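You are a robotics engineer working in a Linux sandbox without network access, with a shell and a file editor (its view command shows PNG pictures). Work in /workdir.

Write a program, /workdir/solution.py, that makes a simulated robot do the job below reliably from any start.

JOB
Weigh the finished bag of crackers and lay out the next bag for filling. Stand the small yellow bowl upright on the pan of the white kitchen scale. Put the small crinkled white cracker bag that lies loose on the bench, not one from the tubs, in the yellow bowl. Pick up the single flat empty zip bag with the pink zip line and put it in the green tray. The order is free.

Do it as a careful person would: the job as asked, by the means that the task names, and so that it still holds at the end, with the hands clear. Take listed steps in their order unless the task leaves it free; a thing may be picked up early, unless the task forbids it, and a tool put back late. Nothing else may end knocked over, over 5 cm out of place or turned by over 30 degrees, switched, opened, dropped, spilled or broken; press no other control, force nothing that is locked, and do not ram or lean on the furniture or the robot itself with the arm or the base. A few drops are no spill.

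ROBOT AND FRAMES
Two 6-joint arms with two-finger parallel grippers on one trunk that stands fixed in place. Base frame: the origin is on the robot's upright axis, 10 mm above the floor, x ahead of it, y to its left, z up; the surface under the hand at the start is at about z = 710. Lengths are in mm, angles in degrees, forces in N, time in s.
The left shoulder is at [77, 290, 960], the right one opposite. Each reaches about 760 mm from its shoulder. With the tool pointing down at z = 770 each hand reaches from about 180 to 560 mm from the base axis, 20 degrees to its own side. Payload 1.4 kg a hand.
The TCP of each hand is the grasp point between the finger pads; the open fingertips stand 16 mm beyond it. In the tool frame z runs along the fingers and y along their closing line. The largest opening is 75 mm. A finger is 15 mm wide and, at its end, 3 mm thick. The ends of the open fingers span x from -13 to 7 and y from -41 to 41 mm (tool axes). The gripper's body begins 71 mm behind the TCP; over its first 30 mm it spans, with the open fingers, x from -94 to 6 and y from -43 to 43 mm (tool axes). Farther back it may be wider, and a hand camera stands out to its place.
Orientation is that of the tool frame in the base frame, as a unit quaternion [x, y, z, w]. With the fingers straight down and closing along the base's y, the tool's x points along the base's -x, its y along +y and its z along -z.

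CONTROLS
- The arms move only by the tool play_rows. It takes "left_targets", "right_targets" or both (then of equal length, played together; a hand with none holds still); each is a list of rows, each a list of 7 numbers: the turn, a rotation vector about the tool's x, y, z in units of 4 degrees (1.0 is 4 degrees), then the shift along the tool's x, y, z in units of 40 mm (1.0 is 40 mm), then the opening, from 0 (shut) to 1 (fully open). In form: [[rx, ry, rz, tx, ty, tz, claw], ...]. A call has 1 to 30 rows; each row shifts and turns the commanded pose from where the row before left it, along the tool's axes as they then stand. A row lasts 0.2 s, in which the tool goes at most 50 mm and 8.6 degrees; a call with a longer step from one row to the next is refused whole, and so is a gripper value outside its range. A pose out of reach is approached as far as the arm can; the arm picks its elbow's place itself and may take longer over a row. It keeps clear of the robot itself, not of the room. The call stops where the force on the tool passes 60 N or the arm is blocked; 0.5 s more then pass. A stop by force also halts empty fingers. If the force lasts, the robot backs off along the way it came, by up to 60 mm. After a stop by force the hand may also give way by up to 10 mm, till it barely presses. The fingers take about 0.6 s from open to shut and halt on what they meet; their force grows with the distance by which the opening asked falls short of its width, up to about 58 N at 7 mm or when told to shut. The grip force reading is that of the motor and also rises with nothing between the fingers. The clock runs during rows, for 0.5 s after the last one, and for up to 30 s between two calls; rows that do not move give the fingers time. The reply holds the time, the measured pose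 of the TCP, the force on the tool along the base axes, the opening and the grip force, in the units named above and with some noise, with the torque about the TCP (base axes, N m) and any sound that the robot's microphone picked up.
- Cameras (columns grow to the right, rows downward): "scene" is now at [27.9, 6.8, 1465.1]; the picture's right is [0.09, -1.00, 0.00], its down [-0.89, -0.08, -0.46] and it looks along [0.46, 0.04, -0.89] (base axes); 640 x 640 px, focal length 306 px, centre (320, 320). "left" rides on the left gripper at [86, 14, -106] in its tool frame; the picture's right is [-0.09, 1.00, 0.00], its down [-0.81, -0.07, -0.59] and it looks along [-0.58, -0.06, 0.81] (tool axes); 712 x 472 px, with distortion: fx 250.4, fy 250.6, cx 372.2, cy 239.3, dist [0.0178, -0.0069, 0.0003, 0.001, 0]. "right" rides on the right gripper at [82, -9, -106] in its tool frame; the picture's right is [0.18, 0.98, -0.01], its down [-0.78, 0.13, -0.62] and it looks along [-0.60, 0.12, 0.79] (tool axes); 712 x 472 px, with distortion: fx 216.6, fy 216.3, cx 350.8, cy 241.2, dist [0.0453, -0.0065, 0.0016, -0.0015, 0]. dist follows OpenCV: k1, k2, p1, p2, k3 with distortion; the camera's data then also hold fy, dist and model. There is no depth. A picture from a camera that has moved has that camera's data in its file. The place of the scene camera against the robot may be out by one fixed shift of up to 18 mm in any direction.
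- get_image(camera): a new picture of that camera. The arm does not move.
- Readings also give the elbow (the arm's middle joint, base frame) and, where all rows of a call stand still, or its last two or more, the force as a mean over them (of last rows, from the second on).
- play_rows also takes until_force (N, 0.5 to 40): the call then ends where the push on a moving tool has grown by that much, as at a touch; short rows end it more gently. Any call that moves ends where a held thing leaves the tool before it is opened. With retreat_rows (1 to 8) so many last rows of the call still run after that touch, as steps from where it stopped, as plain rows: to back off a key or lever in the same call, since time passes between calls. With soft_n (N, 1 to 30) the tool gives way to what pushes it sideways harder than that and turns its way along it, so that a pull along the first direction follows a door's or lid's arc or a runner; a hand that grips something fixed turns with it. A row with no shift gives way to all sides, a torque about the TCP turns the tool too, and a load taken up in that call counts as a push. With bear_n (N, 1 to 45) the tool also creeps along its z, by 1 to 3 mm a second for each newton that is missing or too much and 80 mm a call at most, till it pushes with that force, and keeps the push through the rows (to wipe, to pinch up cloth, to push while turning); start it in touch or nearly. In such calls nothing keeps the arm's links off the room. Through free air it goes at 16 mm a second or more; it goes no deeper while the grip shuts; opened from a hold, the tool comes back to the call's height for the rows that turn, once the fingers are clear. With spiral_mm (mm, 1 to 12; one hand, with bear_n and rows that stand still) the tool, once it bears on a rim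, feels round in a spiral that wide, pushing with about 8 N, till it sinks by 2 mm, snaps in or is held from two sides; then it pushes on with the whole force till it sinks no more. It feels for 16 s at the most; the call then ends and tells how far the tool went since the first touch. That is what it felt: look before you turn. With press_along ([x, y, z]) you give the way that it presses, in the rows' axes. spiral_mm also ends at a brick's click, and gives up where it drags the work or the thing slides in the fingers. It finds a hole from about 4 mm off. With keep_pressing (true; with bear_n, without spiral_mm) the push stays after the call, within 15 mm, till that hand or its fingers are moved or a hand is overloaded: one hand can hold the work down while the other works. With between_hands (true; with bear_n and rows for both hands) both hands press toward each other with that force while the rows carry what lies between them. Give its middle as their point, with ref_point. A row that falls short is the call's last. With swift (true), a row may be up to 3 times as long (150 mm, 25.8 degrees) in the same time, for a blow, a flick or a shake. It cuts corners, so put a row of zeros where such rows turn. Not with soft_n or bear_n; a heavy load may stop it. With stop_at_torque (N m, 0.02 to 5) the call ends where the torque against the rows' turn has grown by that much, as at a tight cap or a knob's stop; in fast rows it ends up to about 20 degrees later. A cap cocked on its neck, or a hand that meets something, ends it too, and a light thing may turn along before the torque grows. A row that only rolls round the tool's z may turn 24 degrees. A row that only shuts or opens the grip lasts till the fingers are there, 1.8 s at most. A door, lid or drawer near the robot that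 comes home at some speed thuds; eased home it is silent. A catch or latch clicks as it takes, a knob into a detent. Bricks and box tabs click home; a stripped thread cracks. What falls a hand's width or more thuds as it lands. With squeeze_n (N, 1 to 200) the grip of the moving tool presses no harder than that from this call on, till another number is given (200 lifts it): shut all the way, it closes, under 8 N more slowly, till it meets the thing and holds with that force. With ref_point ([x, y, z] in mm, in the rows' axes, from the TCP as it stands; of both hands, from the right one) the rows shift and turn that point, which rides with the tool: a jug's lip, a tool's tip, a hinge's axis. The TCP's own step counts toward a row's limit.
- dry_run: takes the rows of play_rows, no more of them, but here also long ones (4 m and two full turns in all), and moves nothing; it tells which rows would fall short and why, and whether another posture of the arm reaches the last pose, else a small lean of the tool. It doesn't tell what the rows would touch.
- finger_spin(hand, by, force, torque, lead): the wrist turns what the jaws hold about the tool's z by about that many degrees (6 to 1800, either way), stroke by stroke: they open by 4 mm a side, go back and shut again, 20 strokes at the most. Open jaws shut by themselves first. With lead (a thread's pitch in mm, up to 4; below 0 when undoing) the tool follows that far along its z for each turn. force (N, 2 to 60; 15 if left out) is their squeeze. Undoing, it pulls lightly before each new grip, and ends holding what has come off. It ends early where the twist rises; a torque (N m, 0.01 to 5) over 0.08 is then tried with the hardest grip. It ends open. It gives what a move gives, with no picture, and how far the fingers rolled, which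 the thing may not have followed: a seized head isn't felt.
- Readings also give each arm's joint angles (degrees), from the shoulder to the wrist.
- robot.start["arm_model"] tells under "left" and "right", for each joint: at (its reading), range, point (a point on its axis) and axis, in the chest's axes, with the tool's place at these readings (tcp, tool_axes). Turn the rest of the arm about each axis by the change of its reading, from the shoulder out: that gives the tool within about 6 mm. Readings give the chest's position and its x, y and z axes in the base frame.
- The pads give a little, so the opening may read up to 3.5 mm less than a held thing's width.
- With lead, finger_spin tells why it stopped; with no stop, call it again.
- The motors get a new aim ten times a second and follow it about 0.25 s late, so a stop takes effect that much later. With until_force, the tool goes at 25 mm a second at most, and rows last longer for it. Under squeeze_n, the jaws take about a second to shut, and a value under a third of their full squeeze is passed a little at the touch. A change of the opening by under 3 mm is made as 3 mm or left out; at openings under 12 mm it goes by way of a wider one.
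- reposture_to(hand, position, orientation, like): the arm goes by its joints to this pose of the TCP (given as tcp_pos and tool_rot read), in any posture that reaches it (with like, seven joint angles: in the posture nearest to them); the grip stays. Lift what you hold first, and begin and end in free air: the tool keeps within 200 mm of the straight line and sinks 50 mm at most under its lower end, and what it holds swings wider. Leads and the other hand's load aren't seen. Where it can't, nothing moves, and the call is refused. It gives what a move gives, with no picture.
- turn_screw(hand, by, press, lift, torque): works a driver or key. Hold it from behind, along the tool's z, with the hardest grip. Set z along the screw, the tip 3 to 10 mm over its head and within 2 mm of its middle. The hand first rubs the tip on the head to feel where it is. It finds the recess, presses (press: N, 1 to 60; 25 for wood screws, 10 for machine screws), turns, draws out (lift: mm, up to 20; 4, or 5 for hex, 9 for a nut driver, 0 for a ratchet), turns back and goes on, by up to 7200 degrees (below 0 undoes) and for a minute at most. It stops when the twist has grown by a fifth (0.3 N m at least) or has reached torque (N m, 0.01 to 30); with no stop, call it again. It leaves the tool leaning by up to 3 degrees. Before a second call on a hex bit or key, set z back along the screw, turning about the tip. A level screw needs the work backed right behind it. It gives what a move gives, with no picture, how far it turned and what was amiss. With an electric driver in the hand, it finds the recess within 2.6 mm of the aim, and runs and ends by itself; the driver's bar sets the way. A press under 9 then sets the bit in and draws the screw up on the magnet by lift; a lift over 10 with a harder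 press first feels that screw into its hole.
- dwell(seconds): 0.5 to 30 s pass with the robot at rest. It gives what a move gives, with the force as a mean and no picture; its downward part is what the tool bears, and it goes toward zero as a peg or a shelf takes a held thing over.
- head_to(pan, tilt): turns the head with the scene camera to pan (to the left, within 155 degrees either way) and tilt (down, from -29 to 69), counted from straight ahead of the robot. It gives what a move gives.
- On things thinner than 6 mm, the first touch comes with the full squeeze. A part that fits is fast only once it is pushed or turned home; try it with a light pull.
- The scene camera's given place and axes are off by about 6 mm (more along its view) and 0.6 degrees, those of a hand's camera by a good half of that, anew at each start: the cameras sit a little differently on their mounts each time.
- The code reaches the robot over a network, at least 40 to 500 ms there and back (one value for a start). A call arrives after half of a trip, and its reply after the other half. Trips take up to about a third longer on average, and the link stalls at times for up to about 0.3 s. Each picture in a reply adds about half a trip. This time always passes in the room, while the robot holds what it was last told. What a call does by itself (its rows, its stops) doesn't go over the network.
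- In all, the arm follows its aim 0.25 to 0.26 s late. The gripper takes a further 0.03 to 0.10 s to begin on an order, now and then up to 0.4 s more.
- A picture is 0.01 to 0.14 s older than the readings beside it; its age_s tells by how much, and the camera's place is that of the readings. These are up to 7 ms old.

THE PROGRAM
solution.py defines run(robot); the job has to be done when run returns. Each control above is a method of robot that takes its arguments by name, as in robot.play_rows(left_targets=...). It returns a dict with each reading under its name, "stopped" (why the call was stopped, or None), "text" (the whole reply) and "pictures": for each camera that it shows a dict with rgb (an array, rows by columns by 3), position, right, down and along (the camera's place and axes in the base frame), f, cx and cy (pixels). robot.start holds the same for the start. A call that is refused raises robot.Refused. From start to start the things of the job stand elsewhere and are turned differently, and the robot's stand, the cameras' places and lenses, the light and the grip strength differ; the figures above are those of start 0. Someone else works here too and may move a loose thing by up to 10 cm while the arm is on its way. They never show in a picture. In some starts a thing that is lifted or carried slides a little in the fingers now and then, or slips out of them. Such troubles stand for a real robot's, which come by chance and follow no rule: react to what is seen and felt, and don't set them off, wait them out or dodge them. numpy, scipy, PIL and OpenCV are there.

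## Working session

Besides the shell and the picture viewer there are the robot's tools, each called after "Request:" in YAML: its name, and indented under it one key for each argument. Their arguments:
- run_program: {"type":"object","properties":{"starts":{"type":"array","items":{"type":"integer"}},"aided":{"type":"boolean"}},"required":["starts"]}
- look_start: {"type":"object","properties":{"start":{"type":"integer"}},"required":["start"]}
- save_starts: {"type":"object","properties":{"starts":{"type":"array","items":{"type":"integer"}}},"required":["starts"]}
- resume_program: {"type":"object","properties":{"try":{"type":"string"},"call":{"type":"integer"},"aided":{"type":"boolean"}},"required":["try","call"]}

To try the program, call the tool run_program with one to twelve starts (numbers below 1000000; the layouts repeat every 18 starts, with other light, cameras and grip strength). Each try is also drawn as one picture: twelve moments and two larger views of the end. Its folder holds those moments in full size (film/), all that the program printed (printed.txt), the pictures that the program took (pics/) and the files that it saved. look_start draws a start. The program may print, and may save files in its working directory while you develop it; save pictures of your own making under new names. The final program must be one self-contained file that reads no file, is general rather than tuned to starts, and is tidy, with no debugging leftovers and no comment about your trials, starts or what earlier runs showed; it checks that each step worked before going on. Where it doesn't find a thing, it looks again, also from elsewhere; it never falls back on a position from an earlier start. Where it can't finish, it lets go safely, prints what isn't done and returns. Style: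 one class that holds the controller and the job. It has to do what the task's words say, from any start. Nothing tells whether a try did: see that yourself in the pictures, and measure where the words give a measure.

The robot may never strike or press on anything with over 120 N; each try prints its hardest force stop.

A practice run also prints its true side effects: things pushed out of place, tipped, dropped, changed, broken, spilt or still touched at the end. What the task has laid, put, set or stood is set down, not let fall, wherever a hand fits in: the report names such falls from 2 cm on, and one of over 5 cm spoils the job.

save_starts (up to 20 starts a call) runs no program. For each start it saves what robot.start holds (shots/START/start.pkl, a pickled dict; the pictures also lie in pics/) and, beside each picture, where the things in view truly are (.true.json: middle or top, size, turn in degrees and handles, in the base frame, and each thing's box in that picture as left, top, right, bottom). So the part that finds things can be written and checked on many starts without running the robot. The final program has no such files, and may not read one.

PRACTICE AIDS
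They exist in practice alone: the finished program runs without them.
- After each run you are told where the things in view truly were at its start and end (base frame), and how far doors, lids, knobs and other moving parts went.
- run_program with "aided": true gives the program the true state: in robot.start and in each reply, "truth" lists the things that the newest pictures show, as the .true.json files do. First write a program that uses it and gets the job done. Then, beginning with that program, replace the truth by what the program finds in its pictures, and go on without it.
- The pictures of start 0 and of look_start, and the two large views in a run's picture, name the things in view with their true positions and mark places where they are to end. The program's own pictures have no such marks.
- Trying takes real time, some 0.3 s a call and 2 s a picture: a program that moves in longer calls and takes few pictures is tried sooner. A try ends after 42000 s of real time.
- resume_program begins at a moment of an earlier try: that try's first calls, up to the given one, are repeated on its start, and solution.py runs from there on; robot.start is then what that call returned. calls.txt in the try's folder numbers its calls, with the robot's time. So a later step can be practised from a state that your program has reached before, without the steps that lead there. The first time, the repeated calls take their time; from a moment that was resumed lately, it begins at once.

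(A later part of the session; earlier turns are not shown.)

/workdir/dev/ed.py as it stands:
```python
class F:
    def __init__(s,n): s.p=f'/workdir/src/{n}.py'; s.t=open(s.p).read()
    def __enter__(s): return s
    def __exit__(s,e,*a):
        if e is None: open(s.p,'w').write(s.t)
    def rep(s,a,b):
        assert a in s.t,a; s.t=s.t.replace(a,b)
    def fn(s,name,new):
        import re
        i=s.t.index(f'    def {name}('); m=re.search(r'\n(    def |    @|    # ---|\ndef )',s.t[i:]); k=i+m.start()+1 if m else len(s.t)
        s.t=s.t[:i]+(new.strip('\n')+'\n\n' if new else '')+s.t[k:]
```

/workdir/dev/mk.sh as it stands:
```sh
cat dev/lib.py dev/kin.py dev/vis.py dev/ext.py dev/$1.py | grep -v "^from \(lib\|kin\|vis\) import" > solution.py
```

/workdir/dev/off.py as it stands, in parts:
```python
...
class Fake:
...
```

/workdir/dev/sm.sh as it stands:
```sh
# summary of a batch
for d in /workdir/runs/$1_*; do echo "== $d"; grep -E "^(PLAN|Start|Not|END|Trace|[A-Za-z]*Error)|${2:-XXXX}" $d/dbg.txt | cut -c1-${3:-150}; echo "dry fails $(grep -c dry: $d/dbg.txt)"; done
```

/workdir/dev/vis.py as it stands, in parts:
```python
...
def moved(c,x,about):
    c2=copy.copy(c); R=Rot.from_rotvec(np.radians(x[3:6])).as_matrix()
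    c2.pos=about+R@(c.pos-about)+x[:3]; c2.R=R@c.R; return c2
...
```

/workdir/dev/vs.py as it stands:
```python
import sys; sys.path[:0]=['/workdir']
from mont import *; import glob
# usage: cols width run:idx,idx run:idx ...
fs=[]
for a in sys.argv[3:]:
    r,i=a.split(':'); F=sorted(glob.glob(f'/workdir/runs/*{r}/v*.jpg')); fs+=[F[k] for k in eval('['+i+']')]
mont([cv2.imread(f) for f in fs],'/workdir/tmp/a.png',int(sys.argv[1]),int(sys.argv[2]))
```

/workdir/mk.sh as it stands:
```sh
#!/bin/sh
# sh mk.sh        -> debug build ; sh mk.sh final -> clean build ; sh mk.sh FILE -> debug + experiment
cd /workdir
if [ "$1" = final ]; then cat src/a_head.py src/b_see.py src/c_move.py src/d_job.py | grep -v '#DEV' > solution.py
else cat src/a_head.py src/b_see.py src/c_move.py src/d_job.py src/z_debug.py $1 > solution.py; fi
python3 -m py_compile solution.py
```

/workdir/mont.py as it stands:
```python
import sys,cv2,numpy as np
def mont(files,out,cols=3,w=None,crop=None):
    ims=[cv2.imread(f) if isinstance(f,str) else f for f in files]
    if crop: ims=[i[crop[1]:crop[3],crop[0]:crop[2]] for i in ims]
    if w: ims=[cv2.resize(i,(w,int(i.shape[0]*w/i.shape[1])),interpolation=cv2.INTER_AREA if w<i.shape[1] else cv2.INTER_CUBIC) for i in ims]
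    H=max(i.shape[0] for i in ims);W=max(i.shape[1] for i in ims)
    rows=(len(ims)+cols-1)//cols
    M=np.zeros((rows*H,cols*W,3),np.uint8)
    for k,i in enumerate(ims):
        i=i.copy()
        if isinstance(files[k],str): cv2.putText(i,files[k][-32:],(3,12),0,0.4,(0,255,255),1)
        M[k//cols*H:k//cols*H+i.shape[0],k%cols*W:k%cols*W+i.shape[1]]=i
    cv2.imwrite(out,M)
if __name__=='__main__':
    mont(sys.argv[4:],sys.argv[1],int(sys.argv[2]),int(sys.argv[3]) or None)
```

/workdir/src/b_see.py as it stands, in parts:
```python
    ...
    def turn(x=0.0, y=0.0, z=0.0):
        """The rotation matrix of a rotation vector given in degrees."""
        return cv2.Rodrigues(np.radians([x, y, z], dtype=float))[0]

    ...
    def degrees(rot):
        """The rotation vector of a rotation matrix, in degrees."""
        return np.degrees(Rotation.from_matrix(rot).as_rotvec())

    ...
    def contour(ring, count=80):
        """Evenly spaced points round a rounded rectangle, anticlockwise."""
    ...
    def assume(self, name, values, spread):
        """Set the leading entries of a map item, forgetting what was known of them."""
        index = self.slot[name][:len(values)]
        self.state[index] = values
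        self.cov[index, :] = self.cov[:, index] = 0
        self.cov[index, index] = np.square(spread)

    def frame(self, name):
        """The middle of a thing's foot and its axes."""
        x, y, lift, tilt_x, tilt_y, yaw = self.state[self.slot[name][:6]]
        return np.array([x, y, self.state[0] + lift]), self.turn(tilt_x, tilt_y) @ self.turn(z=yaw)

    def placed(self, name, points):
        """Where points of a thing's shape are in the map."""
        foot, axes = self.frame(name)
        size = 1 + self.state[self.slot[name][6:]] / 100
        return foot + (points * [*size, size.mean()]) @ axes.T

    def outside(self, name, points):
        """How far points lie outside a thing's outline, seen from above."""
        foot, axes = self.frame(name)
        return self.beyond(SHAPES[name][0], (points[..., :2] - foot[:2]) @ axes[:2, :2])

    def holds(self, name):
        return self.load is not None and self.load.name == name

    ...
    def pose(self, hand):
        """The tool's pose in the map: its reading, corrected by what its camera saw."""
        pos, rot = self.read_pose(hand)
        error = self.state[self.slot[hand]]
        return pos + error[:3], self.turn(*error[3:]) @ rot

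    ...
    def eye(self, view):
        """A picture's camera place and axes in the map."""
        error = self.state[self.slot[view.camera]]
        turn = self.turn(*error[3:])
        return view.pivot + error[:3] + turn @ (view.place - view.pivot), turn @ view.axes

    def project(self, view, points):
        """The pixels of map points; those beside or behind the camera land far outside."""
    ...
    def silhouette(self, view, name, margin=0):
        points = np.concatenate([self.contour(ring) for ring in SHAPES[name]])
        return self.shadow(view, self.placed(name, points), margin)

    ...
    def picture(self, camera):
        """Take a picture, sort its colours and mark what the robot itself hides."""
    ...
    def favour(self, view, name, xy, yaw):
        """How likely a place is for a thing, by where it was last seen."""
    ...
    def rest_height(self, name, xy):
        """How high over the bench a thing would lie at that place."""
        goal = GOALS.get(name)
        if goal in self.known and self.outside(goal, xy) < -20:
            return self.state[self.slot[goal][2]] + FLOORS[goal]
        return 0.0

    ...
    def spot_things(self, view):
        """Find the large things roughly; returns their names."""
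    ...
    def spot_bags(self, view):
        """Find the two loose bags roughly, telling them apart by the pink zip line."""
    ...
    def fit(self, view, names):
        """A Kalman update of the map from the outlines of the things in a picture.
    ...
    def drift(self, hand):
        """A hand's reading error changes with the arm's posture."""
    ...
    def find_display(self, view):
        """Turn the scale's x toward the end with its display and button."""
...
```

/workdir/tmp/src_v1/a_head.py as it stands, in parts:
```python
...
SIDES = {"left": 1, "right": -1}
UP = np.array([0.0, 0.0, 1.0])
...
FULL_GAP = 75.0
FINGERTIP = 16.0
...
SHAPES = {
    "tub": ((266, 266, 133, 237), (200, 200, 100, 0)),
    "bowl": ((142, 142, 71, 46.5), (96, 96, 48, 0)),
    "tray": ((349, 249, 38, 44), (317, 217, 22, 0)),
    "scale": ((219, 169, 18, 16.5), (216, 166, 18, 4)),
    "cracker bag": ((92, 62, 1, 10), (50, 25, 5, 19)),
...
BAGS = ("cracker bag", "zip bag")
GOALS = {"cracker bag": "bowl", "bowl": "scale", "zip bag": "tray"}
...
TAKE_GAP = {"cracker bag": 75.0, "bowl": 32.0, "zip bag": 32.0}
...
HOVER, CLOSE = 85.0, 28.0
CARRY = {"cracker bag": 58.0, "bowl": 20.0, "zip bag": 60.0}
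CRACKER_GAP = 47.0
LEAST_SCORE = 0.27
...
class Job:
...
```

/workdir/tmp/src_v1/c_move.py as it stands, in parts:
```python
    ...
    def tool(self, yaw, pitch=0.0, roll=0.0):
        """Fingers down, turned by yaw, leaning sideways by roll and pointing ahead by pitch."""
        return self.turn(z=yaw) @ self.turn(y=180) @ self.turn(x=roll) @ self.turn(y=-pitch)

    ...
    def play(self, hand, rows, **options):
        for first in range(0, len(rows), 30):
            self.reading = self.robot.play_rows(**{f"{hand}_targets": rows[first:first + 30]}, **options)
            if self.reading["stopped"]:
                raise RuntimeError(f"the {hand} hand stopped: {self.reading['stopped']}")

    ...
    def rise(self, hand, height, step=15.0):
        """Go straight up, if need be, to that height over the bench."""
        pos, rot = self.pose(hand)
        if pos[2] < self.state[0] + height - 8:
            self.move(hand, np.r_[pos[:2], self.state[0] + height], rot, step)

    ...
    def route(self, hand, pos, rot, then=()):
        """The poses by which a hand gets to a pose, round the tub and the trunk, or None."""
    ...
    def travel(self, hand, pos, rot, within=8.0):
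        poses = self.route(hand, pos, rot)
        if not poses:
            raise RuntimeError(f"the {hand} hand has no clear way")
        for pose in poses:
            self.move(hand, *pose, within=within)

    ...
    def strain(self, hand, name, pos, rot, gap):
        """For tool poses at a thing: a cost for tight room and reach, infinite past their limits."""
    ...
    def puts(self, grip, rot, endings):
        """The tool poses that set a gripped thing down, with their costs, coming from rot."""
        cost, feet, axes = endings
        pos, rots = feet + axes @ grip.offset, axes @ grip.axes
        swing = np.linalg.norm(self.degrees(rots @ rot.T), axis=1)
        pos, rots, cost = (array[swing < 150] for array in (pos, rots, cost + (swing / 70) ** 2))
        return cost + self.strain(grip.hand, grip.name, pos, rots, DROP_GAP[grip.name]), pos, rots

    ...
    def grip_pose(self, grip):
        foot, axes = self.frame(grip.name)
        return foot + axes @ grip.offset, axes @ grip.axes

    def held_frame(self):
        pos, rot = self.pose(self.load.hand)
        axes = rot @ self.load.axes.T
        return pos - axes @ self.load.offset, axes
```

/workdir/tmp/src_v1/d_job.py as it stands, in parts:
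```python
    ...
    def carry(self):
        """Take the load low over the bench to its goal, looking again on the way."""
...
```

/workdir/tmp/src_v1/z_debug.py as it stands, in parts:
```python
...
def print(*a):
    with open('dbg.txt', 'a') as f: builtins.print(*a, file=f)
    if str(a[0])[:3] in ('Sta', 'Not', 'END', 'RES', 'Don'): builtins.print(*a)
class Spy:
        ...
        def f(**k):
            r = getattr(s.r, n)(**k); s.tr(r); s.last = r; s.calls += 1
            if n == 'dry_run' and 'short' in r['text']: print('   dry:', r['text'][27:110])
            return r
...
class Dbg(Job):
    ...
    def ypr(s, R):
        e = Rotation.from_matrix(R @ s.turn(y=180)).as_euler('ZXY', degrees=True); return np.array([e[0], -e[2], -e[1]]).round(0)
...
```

View /workdir/tmp/a.png

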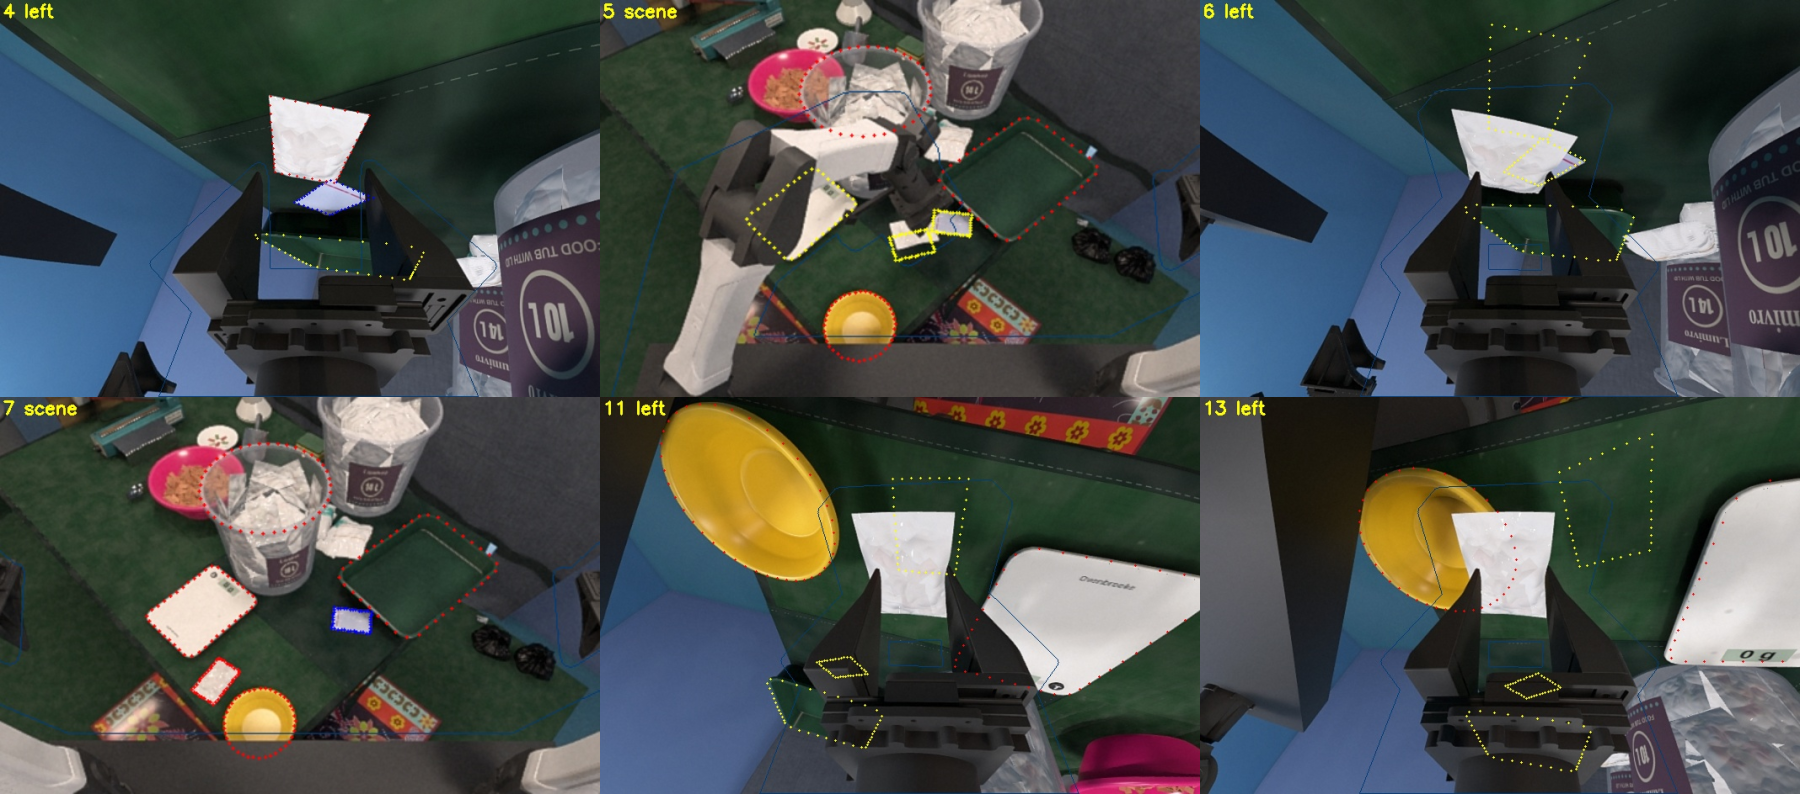

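```bash
cd /workdir && python3 - <<'E'
import sys; sys.path.insert(0,'dev')
from ed import F
with F('a_head') as f:
    f.rep('''TAKE_GAP = {"cracker bag": 75.0, "bowl": 32.0, "zip bag": 32.0}
DROP_GAP = {"cracker bag": 64.0, "bowl": 32.0, "zip bag": 62.0}''','''TAKE_GAP = {"cracker bag": 75.0, "bowl": 32.0, "zip bag": 26.0}
DROP_GAP = {"cracker bag": 64.0, "bowl": 32.0, "zip bag": 50.0}
SLIDE_GAP = 14.0''')
    f.rep('CARRY = {"cracker bag": 58.0,','CARRY = {"cracker bag": 52.0,')
    f.rep('CRACKER_GAP = 47.0','CRACKER_GAP = 44.0')
    f.rep('''        self.handled = set()
''','''        self.handled = set()
        self.first_place = {}
''')
with F('b_see') as f:
    f.rep("""        return np.interp(away, (0, 25, 55, 150, 190), (1, 0.95, 0.65, 0.6, 0.5 * view.wide))
""","""        farthest = np.inf if view.wide else 65 if name in BAGS else 170
        return np.interp(away, (0, 25, 55, 150, 200), (1, 0.95, 0.65, 0.6, 0.5)) * (away < farthest)
""")
    f.rep("np.where(holders | view.green, 1, 0 if view.wide else 0.4)",
          "np.where(cover[\"bowl\"] | (holders | view.green) & view.dull, 1, 0 if view.wide else 0.4)")
    f.rep("""            yellow=(yellow > 70)""","""            dull=pale < 85,
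            yellow=(yellow > 70)""")
    f.rep("""(0.012, 0.035) if view.camera == "scene" else (0.025, 0.055)""","""(0.009, 0.026) if view.camera == "scene" else (0.025, 0.065)""")
    f.rep("""            return spot.score * look * self.favour(view, name, spot.xy, spot.yaw)
""","""            value = spot.score * look * self.favour(view, name, spot.xy, spot.yaw)
            # The bowl's floor can shine white, so a bag seen anywhere else comes first.
            return min(value, 1.2 * LEAST_SCORE) if self.outside("bowl", spot.xy) < -35 else value
""")
    f.rep("""            self.assume(name, [*xy, lift, 0, 0, yaw], [30, 30, 0.6, 0.3, 0.3, 20])
            view.before[slot] = self.state[slot]
""","""            self.assume(name, [*xy, lift, 0, 0, yaw], [30, 30, *([6, 6, 6] if askew else [0.6, 0.3, 0.3]), 20])
            view.before[slot] = self.state[slot]
""")
    f.rep("""        loose = name in BAGS and name in self.handled
        if name not in self.known or loose or""","""        askew = name in self.handled and -45 < self.outside(GOALS[name], xy) < 50
        if name not in self.known or name in self.handled or""")
    f.rep("""        self.known.add(name)
""","""        self.known.add(name)
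        self.first_place.setdefault(name, xy)
""")
    f.rep("""        for name in names:
            slack[self.slot[name][[0, 1, 5]]] = 30 ** 2
""","""        lying = [self.slot[name][[0, 1, 5]] for name in names if not self.holds(name)]
        for index in lying:
            slack[index] = 30 ** 2
""")
    f.rep("""            for name in names:
                x, y, yaw = self.slot[name][[0, 1, 5]]
                slack[[x, y, yaw]] = (moved[x] ** 2 + moved[y] ** 2 + moved[yaw] ** 2) / 3 + 0.1
""","""            for index in lying:
                slack[index] = np.mean(moved[index] ** 2) + 0.1
""")
    f.rep("""                rough = {"tub": 10.0, "tray": 3.0, "cracker bag": 0.7}.get(name, 0.3)
                noise = 0.3 + rough *""","""                noise = 0.3 + self.rough[name] *""")
    f.fn('look','''
    def follow_bowl(self, view):
        """Fit how the held bowl has swung about the fingers, with the rest of the map fixed."""
        grip, cov, index = self.load, self.cov, self.slot["bowl"][:6]
        pos, rot = self.pose(grip.hand)
        self.carry_along()
        swing = 6 * np.c_[np.radians(np.cross(np.eye(3), self.frame("bowl")[0] - pos)), np.eye(3)]
        self.cov = 1e-4 * np.eye(len(cov))
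        self.cov[np.ix_(index, index)] = swing.T @ swing + np.eye(6)
        view.before = self.state.copy()
        self.fit(view, ["bowl"])
        self.cov = cov
        foot, axes = self.frame("bowl")
        grip.offset, grip.axes = (pos - foot) @ axes, axes.T @ rot

    def carry_along(self):
        """Enter the load at the place where the hand now has it."""
        foot, axes = self.held_frame()
        angles = np.degrees([np.arcsin(-axes[1, 2]), np.arcsin(axes[0, 2]), np.arctan2(axes[1, 0], axes[0, 0])])
        self.assume(self.load.name, [*(foot - self.state[0] * UP), *angles], np.full(6, 15))

    def look(self, camera, wide=False):
        """Take a picture and bring the map up to date; view.seen names what it shows.

        Only a wide look searches the whole bench. If the camera's place turns out to have
        been well off, the picture is read again from the better one.
        """
        if camera in SIDES:
            self.drift(camera)
        if self.load:
            self.carry_along()
        view = self.picture(camera)
        view.wide = wide
        state, cov, known = self.state.copy(), self.cov, self.known
        things = np.concatenate([self.slot[name] for name in SHAPES])
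        for _ in range(3):
            self.state[things], self.cov, self.known = state[things], cov.copy(), set(known)
            view.before, guess = state.copy(), self.state[self.slot[camera]]
            view.seen = self.spot_things(view) + self.spot_bags(view)
            self.fit(view, [name for name in view.seen
                            if name not in BAGS or self.state[self.slot[name][2]] < 3])
            if np.linalg.norm((self.state[self.slot[camera]] - guess) * np.repeat([1, 5], 3)) < 12:
                break
        if "scale" in view.seen and "bowl" not in self.handled:
            self.find_display(view)
        return view
''')
with F('a_head') as f:
    f.rep('''        self.last_view = {}
''','''        self.last_view = {}
        self.rough = {**dict.fromkeys(SHAPES, 0.3), "tub": 10.0, "tray": 3.0, "cracker bag": 0.7}
''')
with F('b_see') as f:
    f.rep("""            cover = {name: self.silhouette(view, name, 1) for name in self.known}
""","""            cover = {name: self.silhouette(view, name, 1) for name in self.known}
""")
with F('c_move') as f:
    f.fn('move','''
    def move(self, hand, pos, rot, step=30.0, within=8.0, rounds=5):
        """Go straight to a pose, and make up for the soft joints' lag till it is that near."""
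        for _ in range(rounds):
            self.play(hand, self.rows(hand, [(pos, rot)], step))
            here, axes = self.pose(hand)
            if max(np.linalg.norm(pos - here), 2 * np.linalg.norm(self.degrees(rot @ axes.T))) < within:
                return
        if np.linalg.norm(pos - here) > within + 12:
            raise RuntimeError(f"the {hand} hand does not get to its pose")
''')
    f.fn('nudge','')
    f.fn('fingers','''
    def finger_rows(self, hand, gap, stages):
        """The rows that take the fingers to an opening while the tool stands still."""
        gaps = [*np.linspace(self.gap[hand], gap, stages + 1)[1:], gap]
        self.gap[hand] = gap
        return [[0, 0, 0, 0, 0, 0, float(each) / FULL_GAP] for each in gaps]

    def fingers(self, hand, gap, stages=1, squeeze=200):
        self.play(hand, self.finger_rows(hand, gap, stages), squeeze_n=squeeze)

    def press(self, hand, force, gap, shift=None):
        """Bear straight down with that force; keep it up while the fingers or the hand move."""
        pos, rot = self.pose(hand)
        rows = self.finger_rows(hand, self.gap[hand], 13)
        rows += self.finger_rows(hand, gap, 4) if shift is None else self.rows(hand, [(pos + shift, rot)], 8)
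        self.play(hand, rows, bear_n=force, press_along=(-rot[2]).tolist(), squeeze_n=200)
''')
    f.fn('grips','''
    def grips(self, name, slide):
        """The ways to hold a thing: a cost, and the tool's place and axes in the thing's frame."""
        if slide:
            for along, across, yaw, pitch in product(
                    (0, -17, 17, -33, 33), (0, -18, 18), range(0, 360, 20), (10, 25, 40)):
                rot = self.tool(yaw, pitch)
                cost = 8 + (along / 35) ** 2 + (across / 18) ** 2 + (pitch / 40) ** 2
                yield cost, [along, across, 1] - rot @ [5, 0, FINGERTIP], rot
        elif name == "cracker bag":
            for flip, skew, pitch, along in product(
                    (0, 180), (0, -8, 8, -14, 14), (0, 12, 24, 34), (0, -12, 12)):
                rot = self.tool(flip + skew, pitch)
                cost = (skew / 6) ** 2 + abs(along) / 6 + ((pitch - 10) / 16) ** 2
                yield cost, [along, 0, 2 - rot[2] @ [7, 0, FINGERTIP]], rot
        elif name == "bowl":
            for bearing, side, pitch in product(range(0, 360, 15), (1, -1), (0, 12, 24)):
                out = self.turn(z=bearing)[:, 0]
                cost = (pitch / 16) ** 2
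                if "cracker bag" in self.known:
                    cost += max(8 - self.outside("cracker bag", self.placed("bowl", 42 * out)), 0) / 4
                yield cost, 63 * out + 40 * UP, self.tool(bearing - 90 * side, pitch, 30 * side)
        elif not self.caught(name):
            for along, across, yaw, pitch in product(
                    (0, -11, 11, -22, 22), (0, -11, 11), range(0, 360, 15), (5, 15, 25, 35)):
                rot = self.tool(yaw, pitch)
                cost = (along / 16) ** 2 + (across / 10) ** 2 + abs(yaw % 180 - 90) / 18 + ((pitch - 12) / 15) ** 2
                yield cost, [along, across, 1] - rot @ [5, 0, FINGERTIP], rot

    def caught(self, name):
        """Whether a bag lies partly under the tray."""
        edge = self.placed(name, self.contour(SHAPES[name][0]))
        return self.outside("tray", edge).min() < -26 and self.outside("tray", edge).max() > 0

    def way_out(self, name):
        """A shift into the open. Between places where things have stood there is bench."""
        xy = self.frame(name)[0][:2]
        ways = [place - xy for other, place in self.first_place.items() if other not in (name, "tray")]
        ways = [SLIDE * way / max(np.linalg.norm(way), SLIDE) for way in ways]

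        def open_room(way):
            room = min(self.outside(other, xy + way) for other in self.known - {name})
            return min(room, 90) - abs(xy[0] + way[0] - 400) / 4

        return np.r_[max(ways, key=open_room), 0]
''')
    f.fn('plan','''
    def plans(self, name, hand, slide, bound):
        """The grips by which a hand can take a thing and bring it away, at less than that cost."""
        ways = [way for way in self.grips(name, slide) if way[0] < bound]
        if not ways:
            return
        cost, offsets, turns = map(np.array, zip(*ways))
        foot, axes = self.frame(name)
        pos, rots, endings = foot + offsets @ axes.T, axes @ turns, self.endings(name)
        gap = SLIDE_GAP if slide else TAKE_GAP[name]
        swing = np.linalg.norm(self.degrees(rots @ self.pose(hand)[1].T), axis=1)
        cost += self.strain(hand, name, pos, rots, gap) + swing.clip(max=30) / 30
        for k in np.argsort(cost):
            if not cost[k] < bound:
                break
            grip = SimpleNamespace(hand=hand, name=name, offset=offsets[k], axes=turns[k], gap=gap, slide=slide)
            if slide:
                further = self.strain(hand, name, pos[[k]] + self.way_out(name), rots[[k]], gap)
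            else:
                further = self.puts(grip, rots[k], endings)[0]
            grip.cost = cost[k] + further.min()
            if grip.cost < bound:
                bound = min(bound, grip.cost + 1.5)
                yield grip

    def plan(self, name, hands):
        """The best grip for one of these hands. A zip bag that lies awkwardly is slid first."""
        found = []
        for slide, hand in product((False, True) if name == "zip bag" else (False,), hands):
            found += self.plans(name, hand, slide, min((grip.cost + 1.5 for grip in found), default=np.inf))
        for grip in sorted(found, key=lambda grip: grip.cost)[:25]:
            pos, rot = self.grip_pose(grip)
            if self.route(grip.hand, pos - HOVER * rot[:, 2], rot, then=[(pos, rot)]):
                return grip
        raise RuntimeError(f"no hand has a clear way to take the {name} to the {GOALS[name]}")
''')
with F('a_head') as f:
    f.rep("HOVER, CLOSE = 85.0, 28.0","HOVER, CLOSE, SLIDE = 85.0, 28.0, 85.0")
with F('d_job') as f:
    f.fn('approach','''
    def approach(self, name):
        """Bring an open hand to just over a thing, following it if it has been moved."""
        grip = self.plan(name, SIDES)
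        hand, heights = grip.hand, [HOVER, CLOSE]
        for _ in range(8):
            self.gap[hand] = grip.gap
            pos, rot = self.grip_pose(grip)
            self.travel(hand, pos - heights[0] * rot[:, 2], rot, within=heights[0] / 8)
            if name not in self.look(hand).seen:
                raise RuntimeError(f"the {name} is not where it was")
            new_pos, new_rot = self.grip_pose(grip)
            if np.isinf(self.strain(hand, name, new_pos[None], new_rot[None], grip.gap)[0]):
                self.rise(hand, HOVER + FINGERTIP)
                grip, heights = self.plan(name, [hand]), [HOVER, CLOSE]
            elif np.linalg.norm(new_pos - pos) > 14 or np.linalg.norm(self.degrees(new_rot @ rot.T)) > 8:
                self.rise(hand, HOVER + FINGERTIP)
                heights = [HOVER, CLOSE]
            elif heights.pop(0) == CLOSE:
                return grip
        raise RuntimeError(f"the {name} does not keep still")
''')
    f.fn('press','''
    def slide(self, grip):
        """Draw a flat bag into the open under the fingertips."""
        pos, rot = self.grip_pose(grip)
        way = self.way_out(grip.name)
        self.move(grip.hand, pos + 5 * UP, rot, step=8, within=2)
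        self.press(grip.hand, 5, grip.gap, way)
        self.state[self.slot[grip.name][:2]] += way[:2]
''')
    f.fn('take','''
    def take(self, grip):
        """Grip a thing, lift it a little and see that it came along."""
        name, hand = grip.name, grip.hand
        pos, rot = self.grip_pose(grip)
        self.move(hand, pos + (5 * UP if name == "zip bag" else 0), rot, step=8, within=2, rounds=4)
        again = name in self.handled
        self.handled.add(name)
        self.load, grip.home = grip, self.frame(name)[0]
        if name == "cracker bag":
            self.fingers(hand, CRACKER_GAP, stages=3)
        elif name == "bowl":
            self.fingers(hand, 0, squeeze=25)
        else:
            self.press(hand, 10 if again else 6, 0)
        if name in BAGS:
            self.cov[self.slot[name][6:], self.slot[name][6:]] += 10 ** 2
            self.rough[name] = 3.0
        self.rise(hand, grip.offset[2] + 28, step=8)
        self.check_load()
''')
    f.fn('check_load','''
    def in_fingers(self, view):
        """Whether the load is held well. The cracker bag is too soft to feel, so it is seen."""
        if self.load.name != "cracker bag":
            return self.reading[f"{self.load.hand}_finger_gap"] > 0.4
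        pos, rot = self.pose(self.load.hand)
        patch = np.array(list(product(range(-25, 1, 5), range(-15, 16, 5), [8])))
        pixels = self.project(view, pos + patch @ rot.T).T[::-1]
        return map_coordinates(view.white.view(np.uint8), pixels, order=0).mean() > 0.4

    def check_load(self):
        view = self.look(self.load.hand)
        if not self.in_fingers(view):
            raise RuntimeError(f"the {self.load.name} is not held")
        if self.holds("bowl"):
            self.follow_bowl(view)
''')
    f.fn('put','''
    def put(self, pos, rot):
        """Lower the load till it rests, open the fingers and draw them back along themselves."""
        name, hand = self.load.name, self.load.hand
        self.move(hand, pos + CARRY[name] / 2 * UP, rot, step=10, within=5, rounds=3)
        self.move(hand, pos, rot, step=6, within=4, rounds=2)
        if name == "zip bag":
            self.press(hand, 4, DROP_GAP[name])  # the opening fingers smooth the fold out again
        self.release()
''')
    f.fn('unload','')
    f.fn('release','''
    def release(self):
        """Open the fingers and draw them back along themselves."""
        name, hand = self.load.name, self.load.hand
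        self.carry_along()
        foot = self.frame(name)[0]
        self.assume(name, [*foot[:2], self.rest_height(name, foot), 0, 0], [15, 15, 1, 1, 1])
        self.load = None
        self.fingers(hand, DROP_GAP[name], stages=4)
        pos, rot = self.pose(hand)
        self.move(hand, pos - 45 * rot[:, 2], rot, step=8, within=12)
''')
    f.fn('let_go','''
    def let_go(self):
        """Set down what a hand may still hold, at the first free place on the way it came."""
        if not self.load:
            return
        grip = self.load
        held = self.in_fingers(self.look(grip.hand))
        if held or grip.name == "cracker bag":
            foot = self.held_frame()[0]
            pos, rot = self.pose(grip.hand)
            for place in np.linspace(foot, grip.home, 12):
                if all(self.outside(other, place) > 65 for other in self.known - {grip.name}):
                    break
            pos = pos + (place - foot) * [1, 1, 0]
            self.move(grip.hand, pos, rot, step=15)
            # A bag that has slipped may hang at the fingertips or lie under them.
            drop = foot[2] - grip.home[2] - (2 if held else 22)
            self.move(grip.hand, pos - drop * UP, rot, step=8, within=5, rounds=2)
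        self.release()
''')
    f.rep('seen = set(self.look("scene").seen)','seen = set(self.look("scene", wide=True).seen)')
    f.rep('seen.update(self.look(hand).seen)','seen.update(self.look(hand, wide=True).seen)')
    f.rep('''                self.take(name)
                self.put(*self.carry())
''','''                grip = self.approach(name)
                if grip.slide:
                    self.slide(grip)
                else:
                    self.take(grip)
                    self.put(*self.carry())
''')
with F('z_debug') as f:
    f.rep("def look(s, camera):","def look(s, camera, wide=False):")
    f.rep("super().look(camera)","super().look(camera, wide)")
    f.rep("dict(cam=camera,","dict(cam=camera, wide=wide,")
    f.fn('nudge','''
    def press(s, hand, *a, **k):
        p = s.pose(hand)[0]; super().press(hand, *a, **k); print('  press', a, s.pose(hand)[0] - p, 'z', (s.pose(hand)[0][2] - s.state[0]).round(1), s.ypr(s.pose(hand)[1]), s.reading[hand + '_wrist_force'], 'g', s.reading[hand + '_finger_gap'])
    def follow_bowl(s, v):
        super().follow_bowl(v); print('  bowl', s.state[s.slot['bowl'][:5]], 'off', s.load.offset)
''')
    f.rep("f'PLAN {name} {g.hand}","f'PLAN {name} {\"SLIDE \" * g.slide}{g.hand}")
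    f.rep("R[None], TAKE_GAP[name])","R[None], g.gap)")
E
sh mk.sh
```

```text
(no output)
```

Request:
run_program:
  starts: [30,22,21]
  aided: true

```text
start 30: the program ran to its end; ended at 235 s after 133 calls; force stops 0; side effects: none; picture: runs/017_start30/film.png
truly, at the start (base frame, mm): small yellow bowl middle [314.0, 118.0, 749.0], turned 149.0 degrees; kitchen scale pan top [450.0, 267.0, 743.0], turned 58.0 degrees; fresh cracker bag middle [380.0, -84.0, 735.0], turned -77.0 degrees; weighing bowl top [314.0, 118.0, 729.0], turned 149.0 degrees; empty zip bag middle [491.0, -121.0, 725.0], its own corners [[456.0, -166.0, 725.0], [517.0, -172.0, 725.0], [526.0, -80.0, 725.0], [464.0, -74.0, 725.0]], 100% lying open; green tray top [599.0, -245.0, 729.0], turned 127.0 degrees; mixed cracker bag middle [570.0, 139.0, 890.0], turned -119.0 degrees; kitchen scale middle [465.0, 258.0, 734.0], turned 58.0 degrees; mixed cracker bag middle [562.0, 63.0, 878.0], turned -83.0 degrees; mixed cracker bag middle [569.0, 122.0, 825.0], turned -126.0 degrees; mixed cracker bag middle [596.0, 82.0, 922.0], turned 112.0 degrees; mixed cracker bag middle [617.0, 106.0, 913.0], turned -133.0 degrees; mixed cracker bag middle [615.0, 147.0, 865.0], turned -121.0 degrees; mixed cracker bag middle [629.0, 176.0, 913.0], turned -153.0 degrees; mixed cracker bag middle [619.0, 176.0, 856.0], turned -166.0 degrees; mixed cracker bag middle [570.0, 50.0, 827.0], turned -66.0 degrees
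truly, at the end (base frame, mm): small yellow bowl middle [452.0, 273.0, 767.0], turned 155.0 degrees; kitchen scale pan top [450.0, 267.0, 743.0], turned 58.0 degrees; fresh cracker bag middle [453.0, 268.0, 760.0]; weighing bowl top [452.0, 273.0, 747.0], turned 155.0 degrees; empty zip bag middle [491.0, -121.0, 725.0], its own corners [[456.0, -166.0, 725.0], [517.0, -172.0, 725.0], [526.0, -80.0, 725.0], [464.0, -74.0, 725.0]], 100% lying open; green tray top [599.0, -245.0, 729.0], turned 127.0 degrees; kitchen scale middle [465.0, 258.0, 734.0], turned 58.0 degrees; kitchen scale tare button middle [567.0, 259.0, 744.0], slid to -0.0 (shut 0.0, open 2.0); hanging edge of the table cloth middle [469.0, -270.0, 667.0], its own corners [[307.0, -123.0, 505.0], [639.0, -429.0, 679.0], [640.0, -429.0, 705.0], [298.0, -112.0, 705.0]], 37% lying open; mixed cracker bag middle [570.0, 139.0, 890.0], turned -119.0 degrees
truly, parts that move: kitchen scale tare button slides from 0 (shut) to 2 (open) mm: -0 at the start, -0 to -0 on the way, -0 at the end
Starting over: the zip bag is not where it was
Starting over: the zip bag is not where it was
Starting over: the zip bag is not where it was
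Starting over: the zip bag is not where it was
Starting over: the zip bag is not where it was
Starting over: the zip bag is not where it was
Not done: the zip bag is not seen at the tray.
END time 234.4 calls 133

start 22: the program ran to its end; ended at 363 s after 220 calls; force stops 0; side effects: none; picture: runs/017_start22/film.png
truly, at the start (base frame, mm): small yellow bowl middle [320.0, 150.0, 751.0], turned 133.0 degrees; kitchen scale pan top [542.0, 313.0, 745.0], turned 33.0 degrees; fresh cracker bag middle [439.0, 14.0, 737.0], turned -25.0 degrees; weighing bowl top [320.0, 150.0, 731.0], turned 133.0 degrees; empty zip bag middle [560.0, -63.0, 728.0], its own corners [[527.0, -109.0, 728.0], [588.0, -112.0, 727.0], [593.0, -20.0, 727.0], [531.0, -17.0, 727.0]], 100% lying open; green tray top [700.0, -220.0, 731.0], turned 145.0 degrees; mixed cracker bag middle [628.0, 200.0, 892.0], turned -117.0 degrees; mixed cracker bag middle [623.0, 124.0, 880.0], turned -80.0 degrees; mixed cracker bag middle [628.0, 183.0, 828.0], turned -124.0 degrees; mixed cracker bag middle [657.0, 144.0, 924.0], turned 114.0 degrees; kitchen scale middle [552.0, 298.0, 736.0], turned 33.0 degrees; mixed cracker bag middle [677.0, 169.0, 915.0], turned -131.0 degrees; mixed cracker bag middle [632.0, 111.0, 830.0], turned -64.0 degrees; mixed cracker bag middle [673.0, 209.0, 867.0], turned -119.0 degrees; mixed cracker bag middle [686.0, 239.0, 915.0], turned -150.0 degrees; mixed cracker bag middle [665.0, 74.0, 907.0], turned 20.0 degrees
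truly, at the end (base frame, mm): small yellow bowl middle [544.0, 319.0, 769.0], turned 167.0 degrees; kitchen scale pan top [542.0, 313.0, 745.0], turned 33.0 degrees; fresh cracker bag middle [547.0, 314.0, 763.0]; weighing bowl top [544.0, 319.0, 749.0], turned 167.0 degrees; empty zip bag middle [439.0, 136.0, 728.0], its own corners [[407.0, 90.0, 728.0], [467.0, 89.0, 730.0], [471.0, 178.0, 727.0], [409.0, 180.0, 727.0]], 100% lying open; green tray top [700.0, -220.0, 731.0], turned 145.0 degrees; kitchen scale middle [552.0, 298.0, 736.0], turned 33.0 degrees
truly, parts that move: kitchen scale tare button slides from 0 (shut) to 2 (open) mm: -0 at the start, -0 to -0 on the way, -0 at the end
Not done: the zip bag is not seen at the tray.
END time 363.4 calls 220

start 21: the program ran to its end; ended at 229 s after 131 calls; force stops 0; side effects: none; picture: runs/017_start21/film.png
truly, at the start (base frame, mm): small yellow bowl middle [220.0, 85.0, 752.0], turned -30.0 degrees; kitchen scale pan top [496.0, 254.0, 746.0], turned 47.0 degrees; fresh cracker bag middle [424.0, -23.0, 738.0], turned 15.0 degrees; weighing bowl top [220.0, 85.0, 732.0], turned -30.0 degrees; empty zip bag middle [488.0, -121.0, 729.0], its own corners [[451.0, -164.0, 729.0], [512.0, -172.0, 728.0], [525.0, -81.0, 729.0], [464.0, -73.0, 729.0]], 100% lying open; green tray top [609.0, -290.0, 732.0], turned 130.0 degrees; mixed cracker bag middle [579.0, 136.0, 894.0], turned -122.0 degrees; mixed cracker bag middle [567.0, 60.0, 881.0], turned -85.0 degrees; mixed cracker bag middle [603.0, 77.0, 926.0], turned 109.0 degrees; mixed cracker bag middle [625.0, 101.0, 916.0], turned -136.0 degrees; mixed cracker bag middle [577.0, 118.0, 829.0], turned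 -129.0 degrees; mixed cracker bag middle [605.0, 6.0, 908.0], turned 15.0 degrees; mixed cracker bag middle [625.0, 141.0, 868.0], turned -124.0 degrees; mixed cracker bag middle [575.0, 47.0, 831.0], turned -69.0 degrees; mixed cracker bag middle [640.0, 169.0, 917.0], turned -155.0 degrees; kitchen scale middle [510.0, 241.0, 737.0], turned 47.0 degrees
truly, at the end (base frame, mm): small yellow bowl middle [497.0, 251.0, 770.0], turned 67.0 degrees; kitchen scale pan top [496.0, 254.0, 746.0], turned 47.0 degrees; fresh cracker bag middle [497.0, 254.0, 764.0]; weighing bowl top [497.0, 251.0, 750.0], turned 67.0 degrees; empty zip bag middle [589.0, -303.0, 736.0], its own corners [[559.0, -344.0, 745.0], [614.0, -350.0, 736.0], [618.0, -266.0, 732.0], [563.0, -267.0, 737.0]], 87% lying open; green tray top [609.0, -290.0, 732.0], turned 130.0 degrees; kitchen scale middle [510.0, 241.0, 737.0], turned 47.0 degrees; hanging edge of the table cloth middle [459.0, -269.0, 671.0], its own corners [[304.0, -115.0, 509.0], [622.0, -435.0, 683.0], [623.0, -435.0, 708.0], [296.0, -103.0, 708.0]], 37% lying open
truly, parts that move: kitchen scale tare button slides from 0 (shut) to 2 (open) mm: -0 at the start, -0 to -0 on the way, -0 at the end
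END time 228.3 calls 131
```

```bash
cd /workdir && sh dev/sm.sh 017 press 170 | uniq; grep -B3 -m1 "Starting" runs/017_start30/dbg.txt | cut -c1-200; python3 dev/vs.py 2 712 017_start30:-2,-1
```

```text
== /workdir/runs/017_start21
PLAN cracker bag left cost 5.9 off [ 0.   0.  19.5] ypr [-75.  24.   0.] loc [-0. 24. -0.] {'cr': 6} 2.6s
PLAN bowl left cost 5.1 off [ 0. 63. 40.] ypr [-90.   0.  30.] loc [-0.  0. 30.] {'bo': -12, 'cr': 17} 2.8s
PLAN zip bag right cost 6.3 off [22.  13.2 17.6] ypr [-8. 25. -0.] loc [-90.  25.  -0.] {'tu': 44, 'tr': 14} 2.8s
  press (6, 0) [14.9  5.4 -8.1] z 14.1 [-8. 28. -2.] [-2.4, -0.3, 7.2] g 1.3
  press (4, 50.0) [11.7  0.8 -9.5] z 17.6 [ 0. 28. -0.] [-3.0, -0.1, 6.4] g 50.2
END time 228.3 calls 131
dry fails 0
== /workdir/runs/017_start22
PLAN cracker bag right cost 1.8 off [ 0.   0.  19.5] ypr [65. 24. -0.] loc [-0. 24. -0.] {'cr': 6, 'bo': 48} 2.3s
PLAN bowl left cost 4.3 off [-60.9  16.3  40. ] ypr [-10.  -0.  30.] loc [75.  0. 30.] {'cr': 16, 'sc': 58, 'bo': -12} 2.3s
PLAN zip bag SLIDE left cost 10.2 off [-20.2  -5.6  16.5] ypr [-32.  40.   0.] loc [60. 40. -0.] {'tr': 24} 1.1s
  press (5, 14.0, array([-73.6,  42.6,   0. ])) [-30.2  13.8 -10.2] z 12.5 [-33.  53.   1.] [4.4, -3.4, 4.6] g 14.0
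PLAN zip bag SLIDE right cost 9.3 off [ 0.4 -2.2 17.6] ypr [ 9. 25. -0.] loc [100.  25.  -0.] {} 3.6s
  press (5, 14.0, array([-61.3,  58.9,   0. ])) [-26.8  69.2  -5.7] z 18.0 [ 8. 32. -1.] [4.4, 0.5, 6.8] g 14.0
PLAN zip bag SLIDE left cost 8.5 off [ 0.4  2.1 17.6] ypr [-9. 10. -0.] loc [80. 10. -0.] {} 5.6s
  press (5, 14.0, array([-61.9,  58.2,   0. ])) [-20.2  26.5  -4.5] z 17.9 [-9. 20.  5.] [4.6, -3.9, 8.5] g 13.8
PLAN zip bag SLIDE left cost 8.5 off [ 0.4  2.1 17.6] ypr [-9. 10. -0.] loc [80. 10. -0.] {} 6.0s
  press (5, 14.0, array([ 52.8, -66.6,   0. ])) [ 55.5 -63.4  -3.1] z 20.3 [-9. 10.  0.] [-5.2, 5.1, 7.2] g 14.0
PLAN zip bag SLIDE left cost 8.5 off [ 0.4  2.1 17.6] ypr [-9. 10. -0.] loc [80. 10. -0.] {} 6.2s
  press (5, 14.0, array([-58.1,  62.1,   0. ])) [-15.9  28.5  -4. ] z 17.6 [-10.  19.   5.] [3.7, -4.4, 8.2] g 13.8
PLAN zip bag SLIDE left cost 8.8 off [17.4  2.1 17.6] ypr [-11.  10.  -0.] loc [80. 10. -0.] {} 7.3s
  press (5, 14.0, array([53.3, 66.2,  0. ])) [60.6 54.3 -4.2] z 19.3 [-12.  12.   2.] [-5.6, 0.7, 7.7] g 14.0
Not done: the zip bag is not seen at the tray.
END time 363.4 calls 220
dry fails 0
== /workdir/runs/017_start30
PLAN cracker bag right cost 1.0 off [ 0.   0.  19.1] ypr [13. 12. -0.] loc [-0. 12. -0.] {'cr': 6, 'tr': 19} 2.2s
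PLAN bowl left cost 2.2 off [-63.   0.  40.] ypr [ 7.  0. 30.] loc [90.  0. 30.] {'tr': 27, 'sc': 25, 'cr': 21, 'bo': -12} 2.6s
PLAN zip bag SLIDE left cost 14.7 off [-37.9 -22.1  16.5] ypr [-55.  40.   0.] loc [40. 40. -0.] {'tr': 11} 2.3s
Starting over: the zip bag is not where it was
PLAN zip bag SLIDE left cost 14.6 off [-37.9 -22.1  16.5] ypr [-55.  40.   0.] loc [40. 40. -0.] {'tr': 11} 2.5s
Starting over: the zip bag is not where it was
PLAN zip bag SLIDE left cost 14.5 off [-37.9 -22.1  16.5] ypr [-55.  40.   0.] loc [40. 40. -0.] {'tr': 11} 2.7s
Starting over: the zip bag is not where it was
PLAN zip bag SLIDE left cost 14.5 off [-37.9 -22.1  16.5] ypr [-55.  40.   0.] loc [40. 40. -0.] {'tr': 11} 2.7s
Starting over: the zip bag is not where it was
PLAN zip bag SLIDE left cost 14.4 off [-37.9 -22.1  16.5] ypr [-55.  40.   0.] loc [40. 40. -0.] {'tr': 11} 2.4s
Starting over: the zip bag is not where it was
PLAN zip bag SLIDE left cost 14.3 off [-37.9 -22.1  16.5] ypr [-55.  40.   0.] loc [40. 40. -0.] {'tr': 12} 2.6s
Starting over: the zip bag is not where it was
Not done: the zip bag is not seen at the tray.
END time 234.4 calls 133
dry fails 0
PLAN zip bag SLIDE left cost 14.7 off [-37.9 -22.1  16.5] ypr [-55.  40.   0.] loc [40. 40. -0.] {'tr': 11} 2.3s
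  mv l [439. -35.  82.] [-55.  40.   0.] x2 err [ 0.7  0.1 -0.5] [ 0.  -0.2 -0.2] F[-2.  3.  2.] g13.9
136 LOOK 21 left z722 e[-3.1  2.1  3.9  0.5  0.1  1.1]
Starting over: the zip bag is not where it was
```

View /workdir/tmp/a.png

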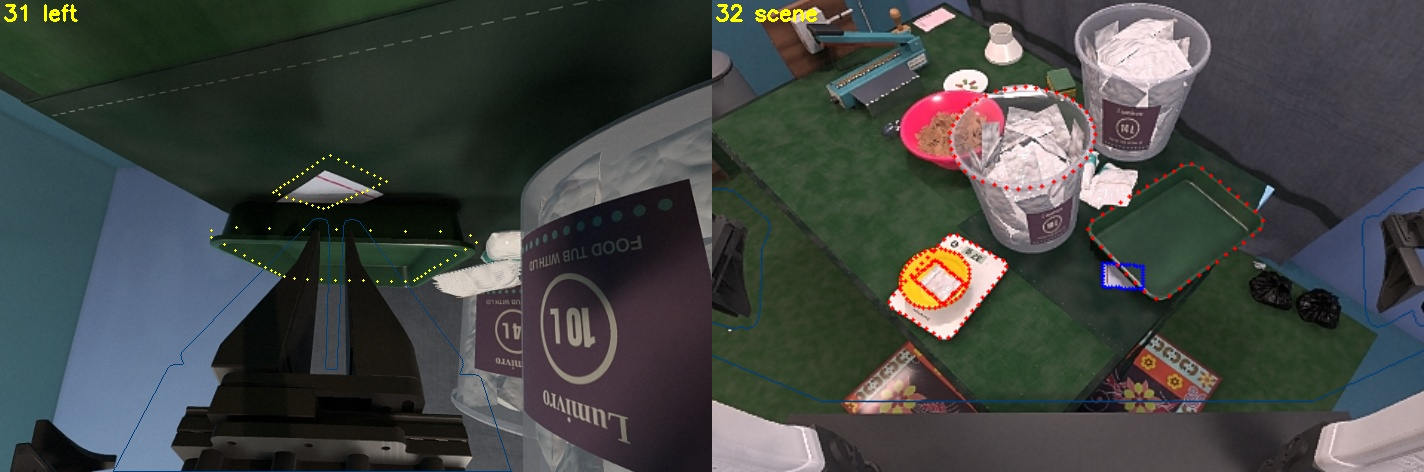

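```bash
cd /workdir && cat >> dev/off.py <<'E'
_L={}
def load(run):
    if run not in _L: _L[run]=pickle.load(open(glob.glob(f'/workdir/runs/*{run}/log.pkl')[-1],'rb'))
    return _L[run]
def job(run,i):
    L=load(run); e=L[i]; r=Fake(L); r.e=e; j=Job(r); j.__dict__.update(copy.deepcopy(e['pre'])); j.reading=e['read']; return j,e
def redo(run,i):
    j,e=job(run,i); v=j.look(e['cam'],e.get('wide',False))
    print(run,i,e['cam'],j.state[j.slot[e['cam']]],[(n[:2],*j.state[j.slot[n][[0,1,5]]].round().astype(int).tolist()) for n in v.seen],{n[:2]:round(float(s.score),2) for n,s in getattr(v,'spots',{}).items()},[(*b.xy.astype(int).tolist(),b.yaw,round(float(b.score),2),round(float(b.pink),3)) for b in v.bags])
    return j,v,e
def masks(v):
    m=np.zeros((*v.white.shape,3),np.uint8); m[v.green]=(0,90,0); m[v.yellow]=(0,220,220); m[v.white]=255; return m
E
python3 - <<'E'
import sys; sys.path[:0]=['/workdir/dev']
from off import *
j,v,e=redo('017_start30',21)
print(e['pic']['rgb'][175:205:4,330])
E
```

```text
017_start30 21 left [-3.1  2.1  3.9  0.5  0.1  1.1] [] {'bo': 0.0, 'sc': 0.0} [(780, -99, -40, 0.34, 0.002), (864, -141, -20, 0.36, 0.004), (513, -120, 0, 0.29, 0.096)]
[[176 179 185]
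 [180 159 169]
 [178 171 180]
 [164 165 172]
 [156 157 164]
 [126 124 129]
 [ 82  81  82]
 [ 66  63  62]]
```

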